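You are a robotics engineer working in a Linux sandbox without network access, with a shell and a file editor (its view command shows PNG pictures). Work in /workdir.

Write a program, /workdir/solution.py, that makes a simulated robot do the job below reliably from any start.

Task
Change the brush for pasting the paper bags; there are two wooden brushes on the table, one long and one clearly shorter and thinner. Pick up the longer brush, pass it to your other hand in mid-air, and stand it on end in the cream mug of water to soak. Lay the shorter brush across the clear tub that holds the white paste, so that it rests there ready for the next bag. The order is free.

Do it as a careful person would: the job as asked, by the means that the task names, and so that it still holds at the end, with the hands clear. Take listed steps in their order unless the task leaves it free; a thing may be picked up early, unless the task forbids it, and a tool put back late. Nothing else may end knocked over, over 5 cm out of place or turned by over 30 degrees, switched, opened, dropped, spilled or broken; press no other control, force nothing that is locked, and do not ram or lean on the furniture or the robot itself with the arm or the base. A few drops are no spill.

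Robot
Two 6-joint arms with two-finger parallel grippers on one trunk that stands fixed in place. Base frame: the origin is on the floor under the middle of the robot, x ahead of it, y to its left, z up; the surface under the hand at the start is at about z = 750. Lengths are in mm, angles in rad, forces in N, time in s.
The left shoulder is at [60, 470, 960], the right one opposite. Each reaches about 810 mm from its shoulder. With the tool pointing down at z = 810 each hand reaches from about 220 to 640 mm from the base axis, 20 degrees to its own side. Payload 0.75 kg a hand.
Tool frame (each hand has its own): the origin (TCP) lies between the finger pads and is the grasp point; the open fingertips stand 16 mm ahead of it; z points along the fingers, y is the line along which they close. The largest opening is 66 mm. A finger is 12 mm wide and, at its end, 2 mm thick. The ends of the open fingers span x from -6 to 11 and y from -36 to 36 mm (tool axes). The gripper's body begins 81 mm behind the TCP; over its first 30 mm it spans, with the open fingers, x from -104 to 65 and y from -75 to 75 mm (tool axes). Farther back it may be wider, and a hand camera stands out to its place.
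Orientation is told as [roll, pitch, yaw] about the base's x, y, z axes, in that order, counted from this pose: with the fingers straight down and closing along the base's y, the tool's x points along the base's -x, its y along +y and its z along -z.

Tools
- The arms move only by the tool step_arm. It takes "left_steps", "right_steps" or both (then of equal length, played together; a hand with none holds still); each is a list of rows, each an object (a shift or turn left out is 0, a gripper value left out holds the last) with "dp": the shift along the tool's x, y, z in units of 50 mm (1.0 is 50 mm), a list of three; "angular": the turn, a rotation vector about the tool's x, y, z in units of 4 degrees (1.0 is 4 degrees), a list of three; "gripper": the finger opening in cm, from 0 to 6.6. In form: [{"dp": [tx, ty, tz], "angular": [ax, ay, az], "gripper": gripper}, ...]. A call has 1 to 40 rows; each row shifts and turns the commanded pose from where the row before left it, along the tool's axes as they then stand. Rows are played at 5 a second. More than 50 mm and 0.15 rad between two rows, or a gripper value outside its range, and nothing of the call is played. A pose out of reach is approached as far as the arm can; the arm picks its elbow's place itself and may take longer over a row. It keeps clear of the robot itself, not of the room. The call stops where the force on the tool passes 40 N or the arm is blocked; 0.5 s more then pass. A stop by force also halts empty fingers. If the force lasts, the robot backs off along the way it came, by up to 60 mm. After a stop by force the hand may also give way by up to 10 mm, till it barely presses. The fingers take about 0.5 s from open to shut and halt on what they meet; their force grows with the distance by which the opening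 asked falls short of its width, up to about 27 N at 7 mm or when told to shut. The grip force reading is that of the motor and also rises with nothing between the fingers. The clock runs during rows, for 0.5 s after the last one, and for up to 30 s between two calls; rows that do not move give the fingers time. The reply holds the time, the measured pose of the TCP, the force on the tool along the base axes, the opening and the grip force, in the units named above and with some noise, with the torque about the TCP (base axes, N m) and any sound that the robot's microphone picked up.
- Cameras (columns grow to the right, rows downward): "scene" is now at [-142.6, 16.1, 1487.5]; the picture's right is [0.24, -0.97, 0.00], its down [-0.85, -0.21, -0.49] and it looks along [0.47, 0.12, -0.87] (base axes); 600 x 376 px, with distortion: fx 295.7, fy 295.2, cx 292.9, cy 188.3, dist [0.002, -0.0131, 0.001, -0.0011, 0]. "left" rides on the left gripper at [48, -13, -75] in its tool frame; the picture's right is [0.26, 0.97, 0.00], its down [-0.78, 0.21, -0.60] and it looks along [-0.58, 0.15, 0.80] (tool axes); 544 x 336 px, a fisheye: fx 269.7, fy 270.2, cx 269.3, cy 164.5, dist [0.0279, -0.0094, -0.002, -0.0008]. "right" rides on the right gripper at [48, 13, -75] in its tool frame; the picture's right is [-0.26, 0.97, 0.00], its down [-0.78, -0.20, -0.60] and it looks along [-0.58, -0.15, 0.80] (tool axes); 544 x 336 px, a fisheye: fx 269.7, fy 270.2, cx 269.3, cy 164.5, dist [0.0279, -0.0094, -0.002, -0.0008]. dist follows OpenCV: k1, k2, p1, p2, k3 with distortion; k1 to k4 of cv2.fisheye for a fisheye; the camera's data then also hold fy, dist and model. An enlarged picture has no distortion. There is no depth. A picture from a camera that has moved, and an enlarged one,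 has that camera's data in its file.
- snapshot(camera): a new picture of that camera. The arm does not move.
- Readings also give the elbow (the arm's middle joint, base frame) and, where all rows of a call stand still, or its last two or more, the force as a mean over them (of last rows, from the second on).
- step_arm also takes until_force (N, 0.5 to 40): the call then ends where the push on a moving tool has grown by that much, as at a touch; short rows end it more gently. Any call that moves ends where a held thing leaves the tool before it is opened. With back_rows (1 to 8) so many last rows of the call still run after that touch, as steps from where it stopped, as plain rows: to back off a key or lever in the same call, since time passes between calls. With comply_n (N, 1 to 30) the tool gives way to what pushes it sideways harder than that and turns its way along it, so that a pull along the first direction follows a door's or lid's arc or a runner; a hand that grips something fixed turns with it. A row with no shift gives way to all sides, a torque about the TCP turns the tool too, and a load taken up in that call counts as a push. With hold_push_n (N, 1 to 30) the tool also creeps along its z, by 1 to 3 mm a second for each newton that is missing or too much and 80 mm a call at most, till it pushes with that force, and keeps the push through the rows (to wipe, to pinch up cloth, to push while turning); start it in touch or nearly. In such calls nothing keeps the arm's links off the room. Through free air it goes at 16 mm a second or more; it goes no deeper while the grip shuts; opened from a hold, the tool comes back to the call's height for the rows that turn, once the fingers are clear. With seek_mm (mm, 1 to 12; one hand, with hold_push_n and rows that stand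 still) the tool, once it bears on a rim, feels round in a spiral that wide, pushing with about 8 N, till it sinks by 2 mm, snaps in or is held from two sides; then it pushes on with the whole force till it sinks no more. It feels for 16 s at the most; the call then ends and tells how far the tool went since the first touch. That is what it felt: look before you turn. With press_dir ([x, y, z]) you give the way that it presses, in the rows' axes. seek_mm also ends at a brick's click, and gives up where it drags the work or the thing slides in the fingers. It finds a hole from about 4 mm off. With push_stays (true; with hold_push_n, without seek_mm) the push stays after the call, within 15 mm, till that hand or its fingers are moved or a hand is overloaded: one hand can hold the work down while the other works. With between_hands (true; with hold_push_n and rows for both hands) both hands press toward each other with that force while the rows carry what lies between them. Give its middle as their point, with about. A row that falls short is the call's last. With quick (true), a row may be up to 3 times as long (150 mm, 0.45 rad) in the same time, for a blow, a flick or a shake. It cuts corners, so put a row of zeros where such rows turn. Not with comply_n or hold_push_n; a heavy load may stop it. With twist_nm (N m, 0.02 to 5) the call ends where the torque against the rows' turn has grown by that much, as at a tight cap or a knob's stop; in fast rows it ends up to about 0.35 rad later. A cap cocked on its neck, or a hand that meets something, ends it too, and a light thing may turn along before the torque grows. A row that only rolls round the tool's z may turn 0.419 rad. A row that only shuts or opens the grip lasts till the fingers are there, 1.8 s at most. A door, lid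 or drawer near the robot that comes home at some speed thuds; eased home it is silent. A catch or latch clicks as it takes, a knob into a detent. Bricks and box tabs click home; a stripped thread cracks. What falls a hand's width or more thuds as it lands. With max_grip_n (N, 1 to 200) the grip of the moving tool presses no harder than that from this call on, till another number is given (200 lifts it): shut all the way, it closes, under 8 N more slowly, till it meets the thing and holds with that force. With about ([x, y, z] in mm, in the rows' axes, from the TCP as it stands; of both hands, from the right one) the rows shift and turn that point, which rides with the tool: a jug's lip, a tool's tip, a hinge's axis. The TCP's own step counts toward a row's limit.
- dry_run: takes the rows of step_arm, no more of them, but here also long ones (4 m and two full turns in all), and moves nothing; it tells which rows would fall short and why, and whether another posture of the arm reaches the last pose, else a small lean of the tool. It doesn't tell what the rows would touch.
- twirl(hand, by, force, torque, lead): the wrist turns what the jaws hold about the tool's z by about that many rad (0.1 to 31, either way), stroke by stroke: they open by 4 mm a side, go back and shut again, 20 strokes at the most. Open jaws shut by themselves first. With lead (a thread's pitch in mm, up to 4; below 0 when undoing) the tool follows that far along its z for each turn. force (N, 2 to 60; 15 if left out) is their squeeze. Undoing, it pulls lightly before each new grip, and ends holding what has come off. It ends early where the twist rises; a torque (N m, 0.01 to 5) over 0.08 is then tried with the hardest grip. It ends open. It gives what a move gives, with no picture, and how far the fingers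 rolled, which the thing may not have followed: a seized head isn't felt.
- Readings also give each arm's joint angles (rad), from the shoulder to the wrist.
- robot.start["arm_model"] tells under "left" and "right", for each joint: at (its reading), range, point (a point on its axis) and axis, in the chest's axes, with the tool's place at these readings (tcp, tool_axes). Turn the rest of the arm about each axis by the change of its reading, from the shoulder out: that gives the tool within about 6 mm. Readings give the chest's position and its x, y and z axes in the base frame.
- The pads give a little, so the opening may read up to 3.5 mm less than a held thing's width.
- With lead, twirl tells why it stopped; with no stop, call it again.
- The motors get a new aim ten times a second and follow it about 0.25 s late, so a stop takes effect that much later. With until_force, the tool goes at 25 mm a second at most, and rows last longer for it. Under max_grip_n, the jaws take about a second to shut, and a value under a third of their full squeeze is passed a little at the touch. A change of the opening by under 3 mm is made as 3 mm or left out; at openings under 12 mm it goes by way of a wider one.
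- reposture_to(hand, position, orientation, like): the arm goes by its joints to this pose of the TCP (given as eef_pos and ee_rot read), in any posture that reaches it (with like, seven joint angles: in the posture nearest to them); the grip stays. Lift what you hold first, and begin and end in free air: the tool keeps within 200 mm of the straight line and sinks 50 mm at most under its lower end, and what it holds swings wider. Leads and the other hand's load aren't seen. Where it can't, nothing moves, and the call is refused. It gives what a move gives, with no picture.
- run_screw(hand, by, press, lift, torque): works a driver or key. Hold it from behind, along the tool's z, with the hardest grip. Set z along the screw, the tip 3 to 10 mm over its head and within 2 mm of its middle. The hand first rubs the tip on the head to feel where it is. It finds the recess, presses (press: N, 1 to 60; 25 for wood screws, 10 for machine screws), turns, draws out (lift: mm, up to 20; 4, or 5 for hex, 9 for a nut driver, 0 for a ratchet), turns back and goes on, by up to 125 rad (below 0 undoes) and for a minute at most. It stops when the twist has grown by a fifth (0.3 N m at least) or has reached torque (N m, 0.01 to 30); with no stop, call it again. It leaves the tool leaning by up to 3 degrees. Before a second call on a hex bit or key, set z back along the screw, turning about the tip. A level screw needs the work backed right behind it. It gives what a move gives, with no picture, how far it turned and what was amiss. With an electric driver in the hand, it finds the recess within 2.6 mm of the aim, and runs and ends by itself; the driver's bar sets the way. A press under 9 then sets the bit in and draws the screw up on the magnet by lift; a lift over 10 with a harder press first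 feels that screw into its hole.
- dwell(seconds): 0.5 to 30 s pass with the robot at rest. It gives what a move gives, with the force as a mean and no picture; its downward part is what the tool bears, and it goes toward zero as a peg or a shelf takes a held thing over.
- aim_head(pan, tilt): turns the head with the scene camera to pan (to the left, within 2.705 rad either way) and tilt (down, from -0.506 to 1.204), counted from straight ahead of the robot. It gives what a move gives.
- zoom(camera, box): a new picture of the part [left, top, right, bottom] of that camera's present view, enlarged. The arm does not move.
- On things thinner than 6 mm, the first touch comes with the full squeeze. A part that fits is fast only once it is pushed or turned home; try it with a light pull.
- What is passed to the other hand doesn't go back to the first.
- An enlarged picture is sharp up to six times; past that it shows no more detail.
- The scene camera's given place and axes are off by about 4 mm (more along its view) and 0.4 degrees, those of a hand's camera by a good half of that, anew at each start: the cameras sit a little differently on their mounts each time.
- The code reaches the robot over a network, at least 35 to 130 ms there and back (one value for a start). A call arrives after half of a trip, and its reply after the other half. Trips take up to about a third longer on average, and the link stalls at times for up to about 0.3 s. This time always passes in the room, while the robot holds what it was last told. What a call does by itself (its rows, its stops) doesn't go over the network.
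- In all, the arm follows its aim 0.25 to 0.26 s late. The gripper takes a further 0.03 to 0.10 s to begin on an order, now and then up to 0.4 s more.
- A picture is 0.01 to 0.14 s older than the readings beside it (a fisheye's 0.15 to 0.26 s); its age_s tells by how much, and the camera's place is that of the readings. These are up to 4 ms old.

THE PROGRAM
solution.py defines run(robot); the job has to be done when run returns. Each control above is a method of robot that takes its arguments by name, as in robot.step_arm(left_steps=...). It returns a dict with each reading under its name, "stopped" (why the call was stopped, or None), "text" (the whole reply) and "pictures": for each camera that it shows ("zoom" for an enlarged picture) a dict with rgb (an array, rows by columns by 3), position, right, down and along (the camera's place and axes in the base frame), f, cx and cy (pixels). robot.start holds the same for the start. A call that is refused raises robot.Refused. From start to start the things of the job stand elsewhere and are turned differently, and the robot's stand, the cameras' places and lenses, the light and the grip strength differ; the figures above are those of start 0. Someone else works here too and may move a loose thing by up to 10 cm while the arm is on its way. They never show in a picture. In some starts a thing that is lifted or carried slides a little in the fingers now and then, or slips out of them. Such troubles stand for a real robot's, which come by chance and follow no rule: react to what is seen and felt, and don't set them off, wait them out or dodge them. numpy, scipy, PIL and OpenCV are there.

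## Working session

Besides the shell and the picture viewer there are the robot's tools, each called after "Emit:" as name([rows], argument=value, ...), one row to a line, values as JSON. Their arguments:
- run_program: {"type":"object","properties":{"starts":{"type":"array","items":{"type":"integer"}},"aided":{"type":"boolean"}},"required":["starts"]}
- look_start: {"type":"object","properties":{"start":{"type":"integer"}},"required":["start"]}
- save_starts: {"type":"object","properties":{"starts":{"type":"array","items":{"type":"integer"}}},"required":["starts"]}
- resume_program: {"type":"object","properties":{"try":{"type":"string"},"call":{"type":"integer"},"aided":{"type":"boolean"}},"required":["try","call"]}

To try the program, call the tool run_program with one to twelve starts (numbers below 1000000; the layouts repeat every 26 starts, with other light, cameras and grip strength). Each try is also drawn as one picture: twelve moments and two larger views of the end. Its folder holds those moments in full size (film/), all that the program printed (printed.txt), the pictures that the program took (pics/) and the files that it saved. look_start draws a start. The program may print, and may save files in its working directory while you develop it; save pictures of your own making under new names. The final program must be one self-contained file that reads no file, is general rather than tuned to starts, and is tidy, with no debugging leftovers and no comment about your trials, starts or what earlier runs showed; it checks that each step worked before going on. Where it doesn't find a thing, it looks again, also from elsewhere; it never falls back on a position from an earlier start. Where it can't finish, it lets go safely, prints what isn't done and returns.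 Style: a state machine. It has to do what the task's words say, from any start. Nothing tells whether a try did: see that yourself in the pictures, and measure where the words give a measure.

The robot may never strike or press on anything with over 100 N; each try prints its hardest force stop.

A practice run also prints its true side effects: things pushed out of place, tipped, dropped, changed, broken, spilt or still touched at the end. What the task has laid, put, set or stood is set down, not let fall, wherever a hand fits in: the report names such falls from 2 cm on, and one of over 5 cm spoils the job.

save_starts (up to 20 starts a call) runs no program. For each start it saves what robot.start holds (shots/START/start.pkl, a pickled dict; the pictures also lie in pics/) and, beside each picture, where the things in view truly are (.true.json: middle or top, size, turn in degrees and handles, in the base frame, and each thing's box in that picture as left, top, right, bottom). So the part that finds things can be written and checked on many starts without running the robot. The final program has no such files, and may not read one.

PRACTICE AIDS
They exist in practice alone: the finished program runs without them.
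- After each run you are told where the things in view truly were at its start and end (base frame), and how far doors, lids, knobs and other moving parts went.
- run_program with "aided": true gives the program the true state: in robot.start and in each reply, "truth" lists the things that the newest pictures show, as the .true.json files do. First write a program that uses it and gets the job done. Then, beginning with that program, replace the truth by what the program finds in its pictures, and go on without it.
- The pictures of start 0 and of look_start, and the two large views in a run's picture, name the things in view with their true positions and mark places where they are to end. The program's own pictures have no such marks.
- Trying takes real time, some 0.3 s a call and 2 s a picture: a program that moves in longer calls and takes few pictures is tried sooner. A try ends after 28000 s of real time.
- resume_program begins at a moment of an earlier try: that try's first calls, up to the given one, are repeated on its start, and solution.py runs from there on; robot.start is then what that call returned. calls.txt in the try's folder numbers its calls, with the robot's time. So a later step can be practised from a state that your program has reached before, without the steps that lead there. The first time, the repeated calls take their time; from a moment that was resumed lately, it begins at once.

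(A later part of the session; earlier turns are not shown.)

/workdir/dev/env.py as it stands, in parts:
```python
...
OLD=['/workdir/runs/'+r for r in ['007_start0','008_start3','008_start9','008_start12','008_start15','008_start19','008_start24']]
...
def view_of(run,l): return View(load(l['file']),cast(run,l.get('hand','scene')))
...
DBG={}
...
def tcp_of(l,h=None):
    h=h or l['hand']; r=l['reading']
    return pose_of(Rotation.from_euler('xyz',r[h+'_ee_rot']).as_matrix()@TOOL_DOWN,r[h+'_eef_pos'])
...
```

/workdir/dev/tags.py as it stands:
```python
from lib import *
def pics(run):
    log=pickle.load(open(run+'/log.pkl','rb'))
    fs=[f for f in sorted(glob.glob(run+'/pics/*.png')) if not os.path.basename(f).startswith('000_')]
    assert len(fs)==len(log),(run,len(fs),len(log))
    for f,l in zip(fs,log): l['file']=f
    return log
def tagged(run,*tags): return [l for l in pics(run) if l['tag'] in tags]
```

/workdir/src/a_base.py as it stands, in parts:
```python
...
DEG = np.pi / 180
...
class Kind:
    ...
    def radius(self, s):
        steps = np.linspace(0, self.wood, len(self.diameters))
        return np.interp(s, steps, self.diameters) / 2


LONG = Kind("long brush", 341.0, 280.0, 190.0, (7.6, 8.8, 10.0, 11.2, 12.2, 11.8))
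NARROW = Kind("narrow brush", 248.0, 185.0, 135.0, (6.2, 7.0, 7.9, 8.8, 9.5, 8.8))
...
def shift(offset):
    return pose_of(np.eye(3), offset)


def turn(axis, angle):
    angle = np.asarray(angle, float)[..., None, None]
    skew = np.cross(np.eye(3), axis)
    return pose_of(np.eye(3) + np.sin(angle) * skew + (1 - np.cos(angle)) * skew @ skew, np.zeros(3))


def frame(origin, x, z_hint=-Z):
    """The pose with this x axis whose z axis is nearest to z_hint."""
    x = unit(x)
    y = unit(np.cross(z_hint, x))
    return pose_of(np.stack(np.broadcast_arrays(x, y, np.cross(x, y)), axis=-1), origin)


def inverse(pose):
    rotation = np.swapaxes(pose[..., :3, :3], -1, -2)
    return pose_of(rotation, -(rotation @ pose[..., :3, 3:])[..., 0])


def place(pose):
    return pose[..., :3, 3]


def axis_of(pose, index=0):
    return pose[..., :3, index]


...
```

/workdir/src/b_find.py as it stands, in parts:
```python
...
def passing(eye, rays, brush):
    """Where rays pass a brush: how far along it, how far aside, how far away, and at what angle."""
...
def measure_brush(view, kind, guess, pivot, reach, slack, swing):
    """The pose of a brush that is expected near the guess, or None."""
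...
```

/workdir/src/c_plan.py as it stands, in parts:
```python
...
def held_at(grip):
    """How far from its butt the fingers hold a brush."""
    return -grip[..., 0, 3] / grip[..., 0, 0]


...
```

View /workdir/dev/v.png

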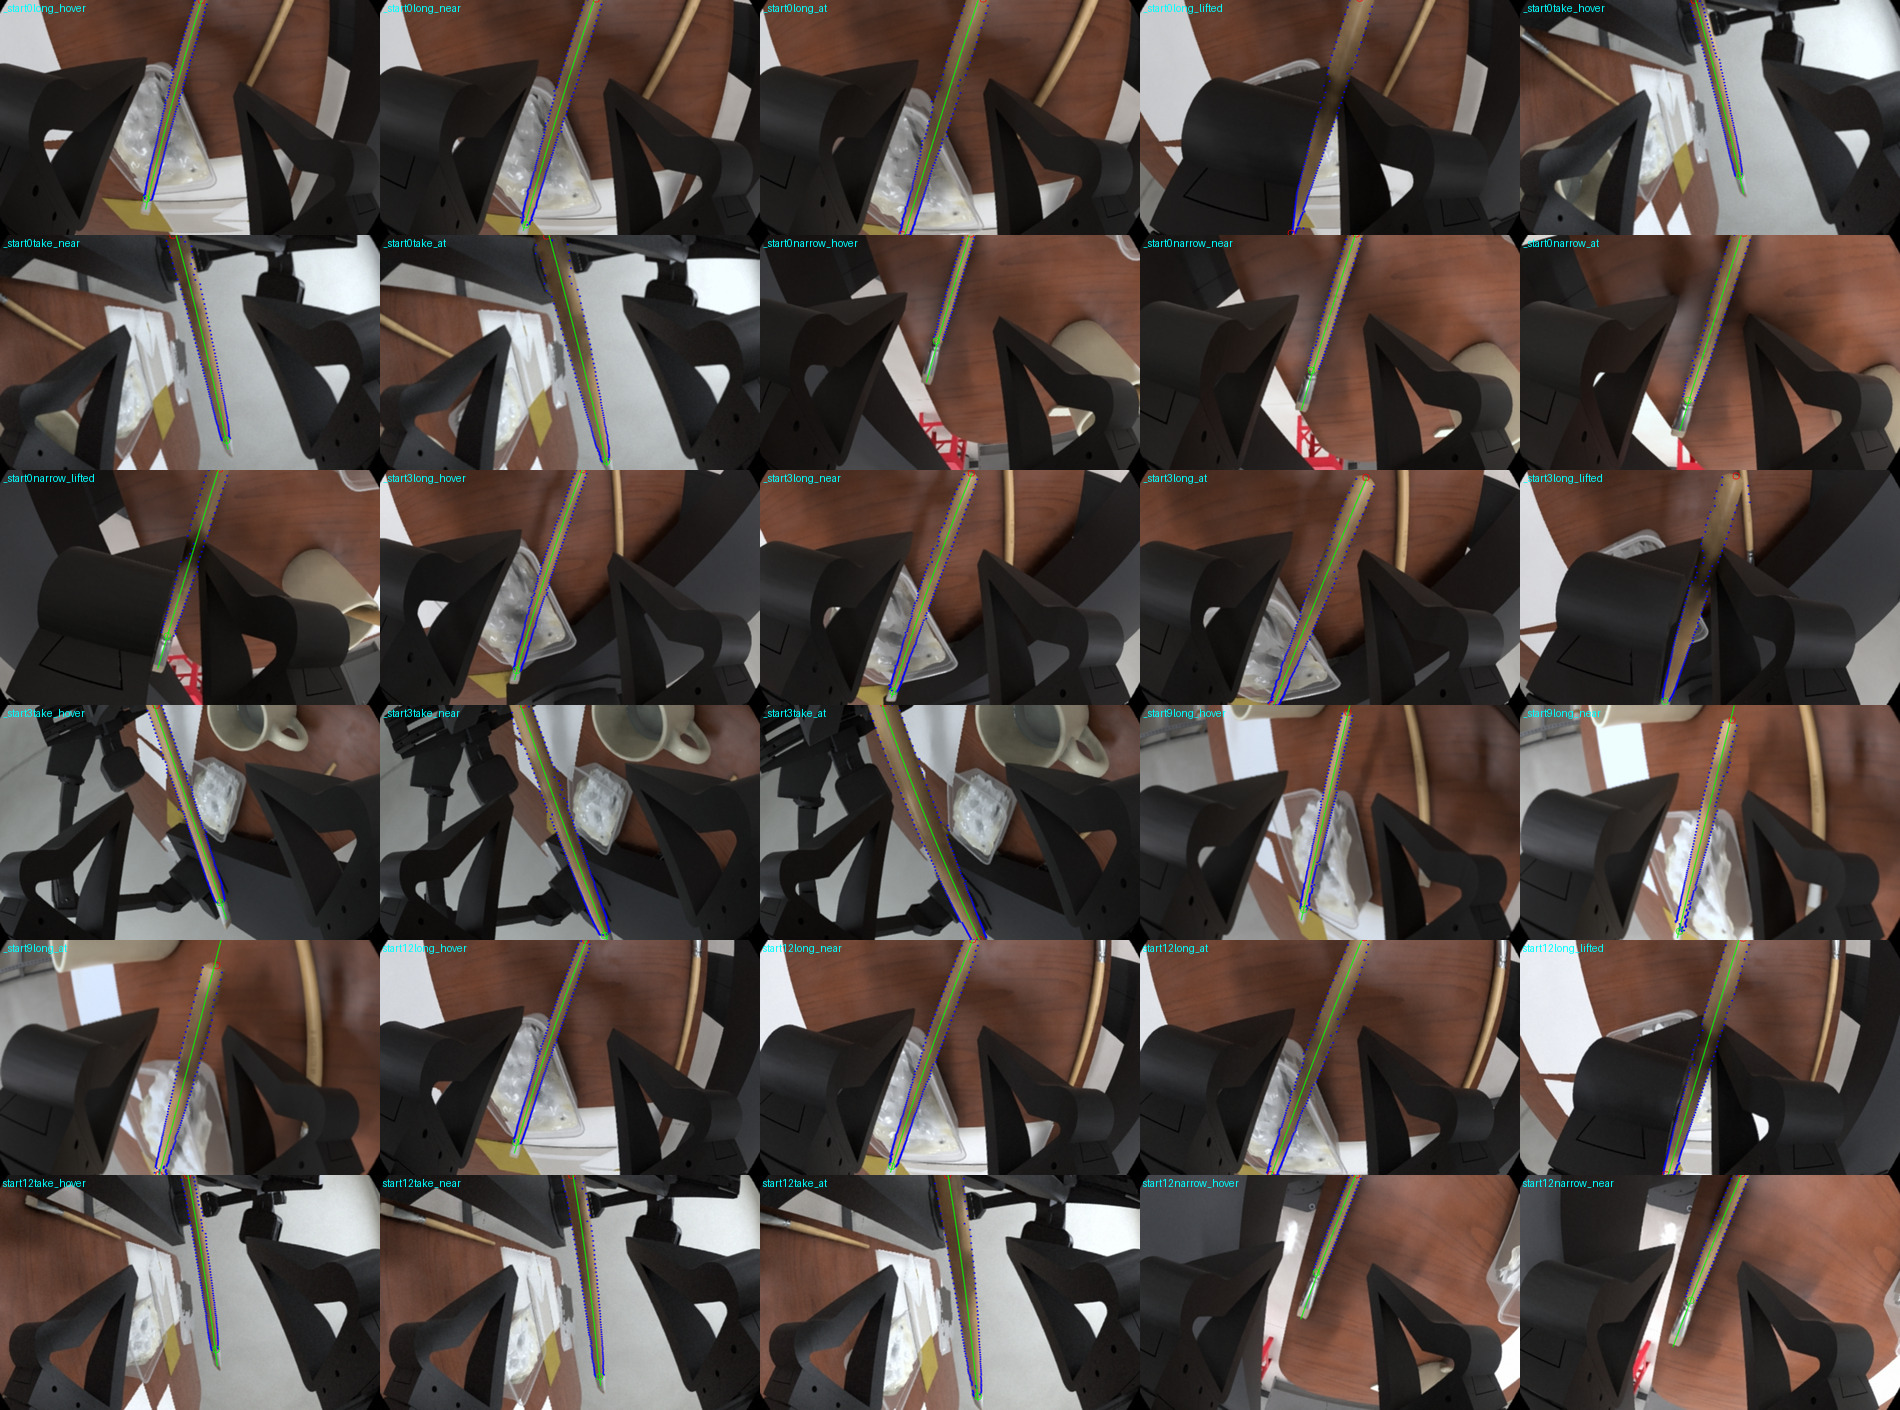

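```bash
cd /workdir/dev && python3 -c "
from env import *
for l in pics(OLD[6])[-8:]:
    t=[x for x in l['truth'] if x['name']=='narrow brush']
    print(l['tag'],[(x['centre'],x['yaw']) for x in t])
"
```

```text
stood [([463.0, -25.0, 755.0], 58.0)]
tub [([463.0, -25.0, 755.0], 58.0)]
narrow2 [([463.0, -25.0, 755.0], 58.0)]
narrow_hover [([472.0, 55.0, 755.0], 66.0)]
narrow_near [([473.0, 64.0, 755.0], 66.0)]
narrow_at [([473.0, 64.0, 755.0], 66.0)]
narrow_lifted [([473.0, 64.0, 755.0], 66.0)]
trouble [([473.0, 64.0, 755.0], 66.0)]
```

```bash
cd /workdir && cat > dev/t7.py <<'E'
from env import *
import env; env.dbg=lambda *a:0
import matplotlib; matplotlib.use('Agg'); import matplotlib.pyplot as plt
fig,ax=plt.subplots(2,2,figsize=(16,9))
for k,(kind,tag) in enumerate(((LONG,'long'),(NARROW,'narrow'))):
    for r in OLD:
        for l in tagged(r,tag,tag+'2'):
            v=view_of(r,l); g=l['prior']; DBG['trace']=None
            b=measure_brush(v,kind,g,100,25,np.array([15,15,.5]),np.array([3*DEG,.1*DEG])); tr=DBG['trace']
            if b is None: continue
            s,a,d,_=passing(v.eye,tr.sides,b); e=passing(v.eye,tr.ends,b)[0]
            ax[0,k].plot(s.mean(0),ndimage.uniform_filter1d(a[1]-a[0],3),lw=.7); print(tag,e,tr.whole,round(v.focal[0]))
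    S=np.linspace(0,kind.wood,50); ax[0,k].plot(S,2*kind.radius(S),'k',lw=2); ax[0,k].set_ylim(4,14);ax[0,k].grid()
    for r in OLD:
        for pre in (('long','take') if kind is LONG else ('narrow',)):
            Ls=tagged(r,pre+'_hover',pre+'_near',pre+'_at')
            if len(Ls)<3 or (pre=='narrow' and '24' in r): continue
            Vs=[];Ts=[]
            for l in Ls:
                v=view_of(r,l); g=l['prior']; tcp=tcp_of(l); g=frame(place(g),axis_of(g),axis_of(tcp,2)); piv=held_at(inverse(tcp)@g)
                measure_brush(v,kind,g,piv,40,15.,6*DEG); Vs.append(v);Ts.append(DBG['trace'])
            # pose that makes the three width profiles agree, with the wood end where it is seen
            def posed(c,i): return g@shift(piv*X+c[:3]+c[5+i]*Y)@turn(Z,c[3]+c[8+i])@turn(Y,c[4])@shift(-piv*X)
            kn=np.linspace(0,kind.wood,9)
            def err(c):
                o=[]
                for i,(v,tr) in enumerate(zip(Vs,Ts)):
                    b=posed(c,i); s,a,d,_=passing(v.eye,tr.sides,b)
                    o.append((([[-1],[1]]*a-np.interp(s,kn,c[11:]))/d*270).ravel())
                    s,_,d,an=passing(v.eye,tr.ends,b)
                    if tr.whole[1]: o.append([(s[1]-kind.wood-kind.radius(kind.wood)/np.tan(an[1]))*np.sin(an[1])/d[1]*270])
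                return np.concatenate(o+[c[:3]/[5,30,30],c[3:5]/.2,c[5:8]/3,c[8:11]/.03,(c[11:]-kind.radius(kn))/3])
            c=least_squares(err,np.r_[np.zeros(11),kind.radius(kn)],loss='soft_l1',f_scale=.7).x
            for i,(v,tr) in enumerate(zip(Vs,Ts)):
                s,a,d,_=passing(v.eye,tr.sides,posed(c,i)); ax[1,k].plot(s.mean(0),ndimage.median_filter(a[1]-a[0],5),'r' if pre=='take' else 'b',lw=.5)
            print(r[-7:],pre,c[:3],np.degrees(c[3:5]),2*c[11:])
    ax[1,k].plot(S,2*kind.radius(S),'k',lw=2); ax[1,k].set_ylim(4,14);ax[1,k].grid()
plt.tight_layout();plt.savefig('/workdir/dev/v.png',dpi=90)
E
cd dev && python3 t7.py 2>&1 | tail -45
```

```text
Traceback (most recent call last):
  File "/workdir/dev/t7.py", line 3, in <module>
    import matplotlib; matplotlib.use('Agg'); import matplotlib.pyplot as plt
    ^^^^^^^^^^^^^^^^^
ModuleNotFoundError: No module named 'matplotlib'
```

View /workdir/dev/v.png

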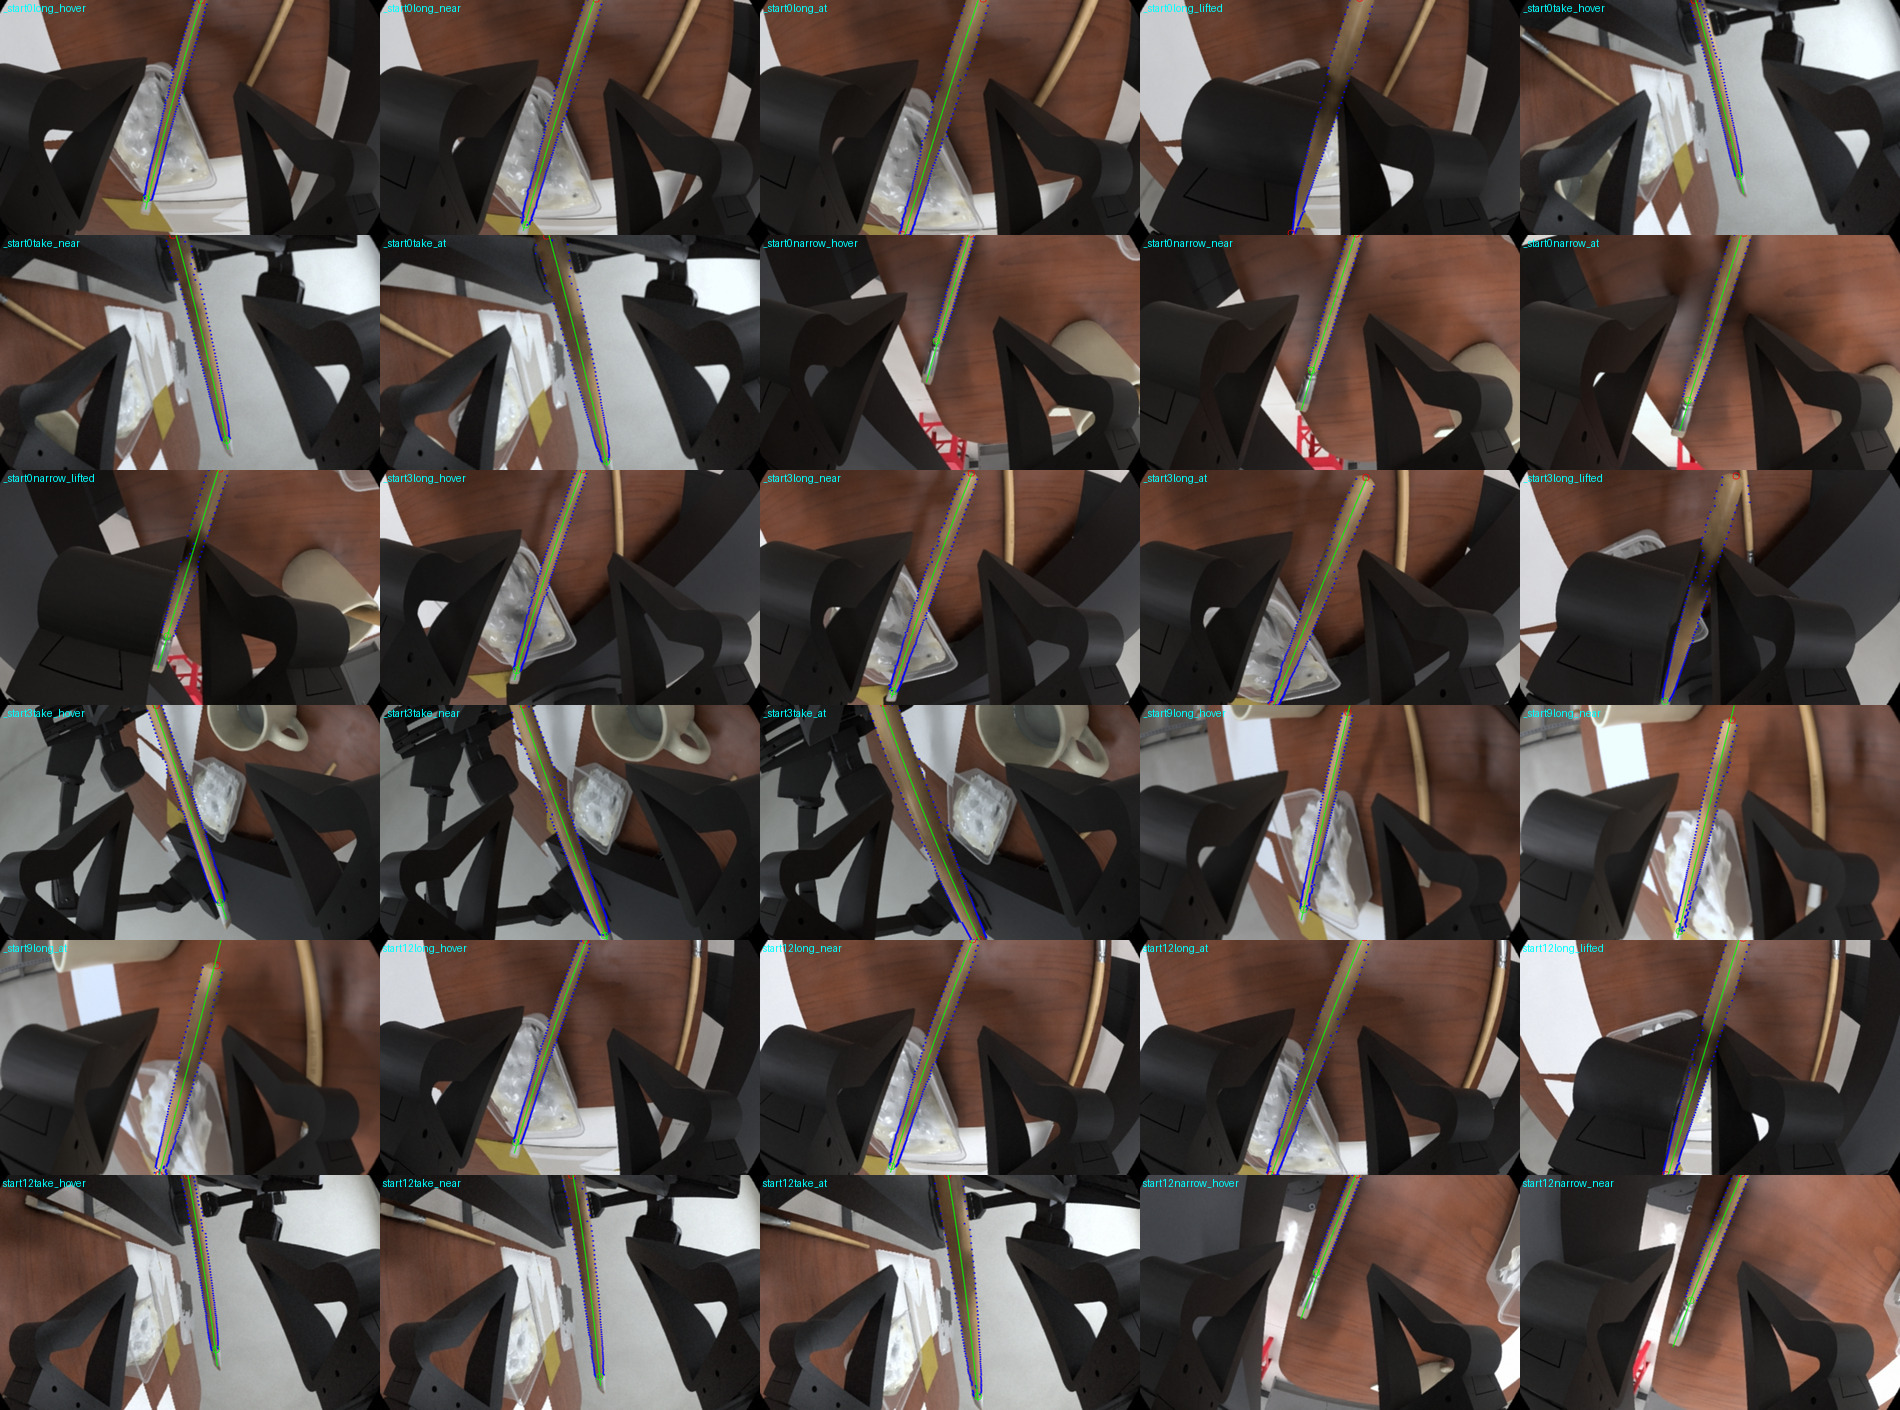

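```bash
cd /workdir/dev && python3 - <<'E'
s=open('t7.py').read()
s=s.replace("import matplotlib; matplotlib.use('Agg'); import matplotlib.pyplot as plt\nfig,ax=plt.subplots(2,2,figsize=(16,9))\n","")
s=s.replace("ax[0,k].plot(s.mean(0),ndimage.uniform_filter1d(a[1]-a[0],3),lw=.7); print(tag,e,tr.whole,round(v.focal[0]))","print(tag,e,round(v.focal[0]),np.interp(np.linspace(0,kind.wood,11),s.mean(0),ndimage.uniform_filter1d(a[1]-a[0],5)))")
s='\n'.join(l for l in s.split('\n') if 'ax[' not in l and 'plt.' not in l)
s=s.replace("            for i,(v,tr) in enumerate(zip(Vs,Ts)):\n            print","            print").replace("kind.wood,9)","kind.wood,11)")
s+="\n    print('model',2*kind.radius(np.linspace(0,kind.wood,11)))"
open('t7.py','w').write(s)
E
python3 t7.py 2>&1 | tail -45
```

```text
long [  0.5 281.8] 1501 [ 8.1  8.1  9.  10.5 10.8 11.2 11.3 11.6 12.  12.4 12.2]
long [  1.4 280.7] 1182 [ 7.5  8.1  9.  10.  10.8 10.7 11.4 10.1 10.6 12.2 10.9]
long [ -0.5 283.3] 1073 [ 8.   8.9 10.1  9.9 10.9  9.9 11.7 10.1 12.3 12.9 12.5]
long [ -0.1 282.4] 1515 [ 7.5  8.2  9.2 10.7 11.  11.3 11.4 12.  11.6 12.  12.5]
long [  1.5 280.5] 1521 [ 7.2  7.9  8.8  9.9 11.1 11.1 11.4 11.4 11.8 12.4 12.1]
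long [  1.7 280.4] 1469 [ 7.7  8.3  9.4 10.4 10.9 11.  11.6 10.6 11.7 12.8 12.4]
long [  2.2 278.9] 1713 [ 6.9  7.6  8.6 10.7 10.7 11.  11.5 11.5 12.1 12.  11.3]
_start0 long [-0.6  0.1  9.2] [0.9 1.7] [ 9.  10.5 11.4 11.3 11.1 11.2 11.8 12.8 13.6 13.6 11.7]
_start0 take [ 3.3 -1.4 -7.6] [ 1.4 -5.9] [ 7.6  8.2  8.9  8.7  9.4  9.8 10.1 10.6 11.4 11.1 10. ]
_start3 long [-1.9  2.9  1.8] [ 4.  -0.9] [ 8.1  9.  10.6 10.9 10.7 11.5 11.2 11.8 12.9 13.  12.1]
_start3 take [-2.  12.3 -9.6] [-2.2  4.6] [ 7.6  8.2 10.  10.5 11.3 11.7 12.5 12.8 13.2 14.3 11.8]
_start9 long [  4.9  -1.9 -12.4] [-3.8 -4.2] [ 5.9  8.   8.7  9.4  9.6 10.3 10.1 10.8 11.8 12.3  9.3]
start12 long [4.1 2.9 4.4] [4.6 1.8] [ 8.2  9.8 10.9 10.6 10.7 11.  11.4 12.7 12.8 12.6 11.4]
start12 take [-0.  -3.7  0.5] [  4.3 -26.6] [ 7.6  8.2  8.8  9.4 10.  10.6 11.2 11.8 12.4 12.5 11.8]
start15 long [0.8 0.2 0.3] [1.9 0.1] [ 8.7  9.8 10.7 10.6 10.9 11.3 11.4 12.1 11.6 12.6 10.2]
start15 take [-20.9   4.   12.8] [ 3.  -4.4] [ 7.6  8.2  8.8 10.6 10.6 10.9 10.9 11.  11.1 10.8  9.9]
start19 long [ 4.  -0.9  1. ] [5.1 1.3] [ 8.6  9.5 11.  10.6 10.9 11.  11.3 11.8 13.  12.8 11.7]
start19 take [-12.   17.4  10.3] [ 4.5 -9.7] [ 7.6  8.2  7.2  9.6  9.7 10.  10.5 10.7 11.4 11.2 10.5]
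start24 long [-0.7 -0.   6.4] [-0.5 -0.1] [ 8.6 10.5 11.2 11.1 11.4 11.8 12.3 12.1 12.8 13.1 11.4]
start24 take [-6.6 -2.  -7.5] [-1.8 -3.1] [ 7.6  8.2 10.3  7.3  9.4 10.  10.1 11.  12.  12.4 11.5]
model [ 7.6  8.2  8.8  9.4 10.  10.6 11.2 11.7 12.2 12.  11.8]
narrow [  0.1 183.2] 1774 [6.1 6.8 7.4 7.7 8.1 8.5 8.6 8.9 9.3 9.4 9.1]
narrow [  0.2 183.2] 1774 [6.3 6.8 7.3 7.7 8.1 8.5 8.5 8.8 9.4 9.5 8.8]
narrow [ -0.8 158.5] 1417 [6.4 7.1 7.5 7.9 8.1 8.5 8.7 9.3 9.2 8.4 8.4]
narrow [ 59.4 184.5] 1631 [5.7 5.7 5.7 5.7 7.2 7.9 8.4 9.2 9.9 9.7 9.4]
narrow [  0.6 184.7] 1671 [ 6.1  6.8  7.3  7.8  8.   8.5 10.4 10.3  9.   8.8  8.5]
narrow [  0.7 184.7] 1671 [ 6.1  6.9  7.3  7.8  8.   8.5 10.4 10.4  9.   8.8  8.5]
narrow [  0.8 184.6] 1700 [6.  6.5 7.2 7.9 8.  8.3 8.8 8.9 9.6 9.8 9.3]
narrow [  0.8 184.6] 1700 [5.9 6.6 7.2 7.9 8.1 8.  8.8 9.1 9.6 9.8 9.3]
narrow [  0.7 184.8] 1804 [6.6 6.8 6.7 7.  7.2 7.6 7.6 8.3 9.2 9.2 8.7]
narrow [  0.8 184.8] 1804 [6.7 6.9 7.  6.8 7.3 7.6 7.7 8.4 9.  9.3 9.2]
_start0 narrow [-2.9 -2.5  6.7] [0.6 1.3] [6.2 6.6 7.  7.5 8.1 8.9 9.1 8.9 9.6 9.3 9.2]
start12 narrow [-6.7 -2.3 -1. ] [ 4.8 -0.9] [6.2 6.6 7.  7.5 7.9 8.2 8.8 8.9 9.8 9.8 9.2]
start15 narrow [ 1.8 -2.7 -5.7] [-0.7 -5.4] [ 6.2  6.6  7.   7.5  6.9  7.   8.   8.8  9.9 10.   9.7]
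model [6.2 6.6 7.  7.5 7.9 8.4 8.8 9.2 9.5 9.2 8.8]
```

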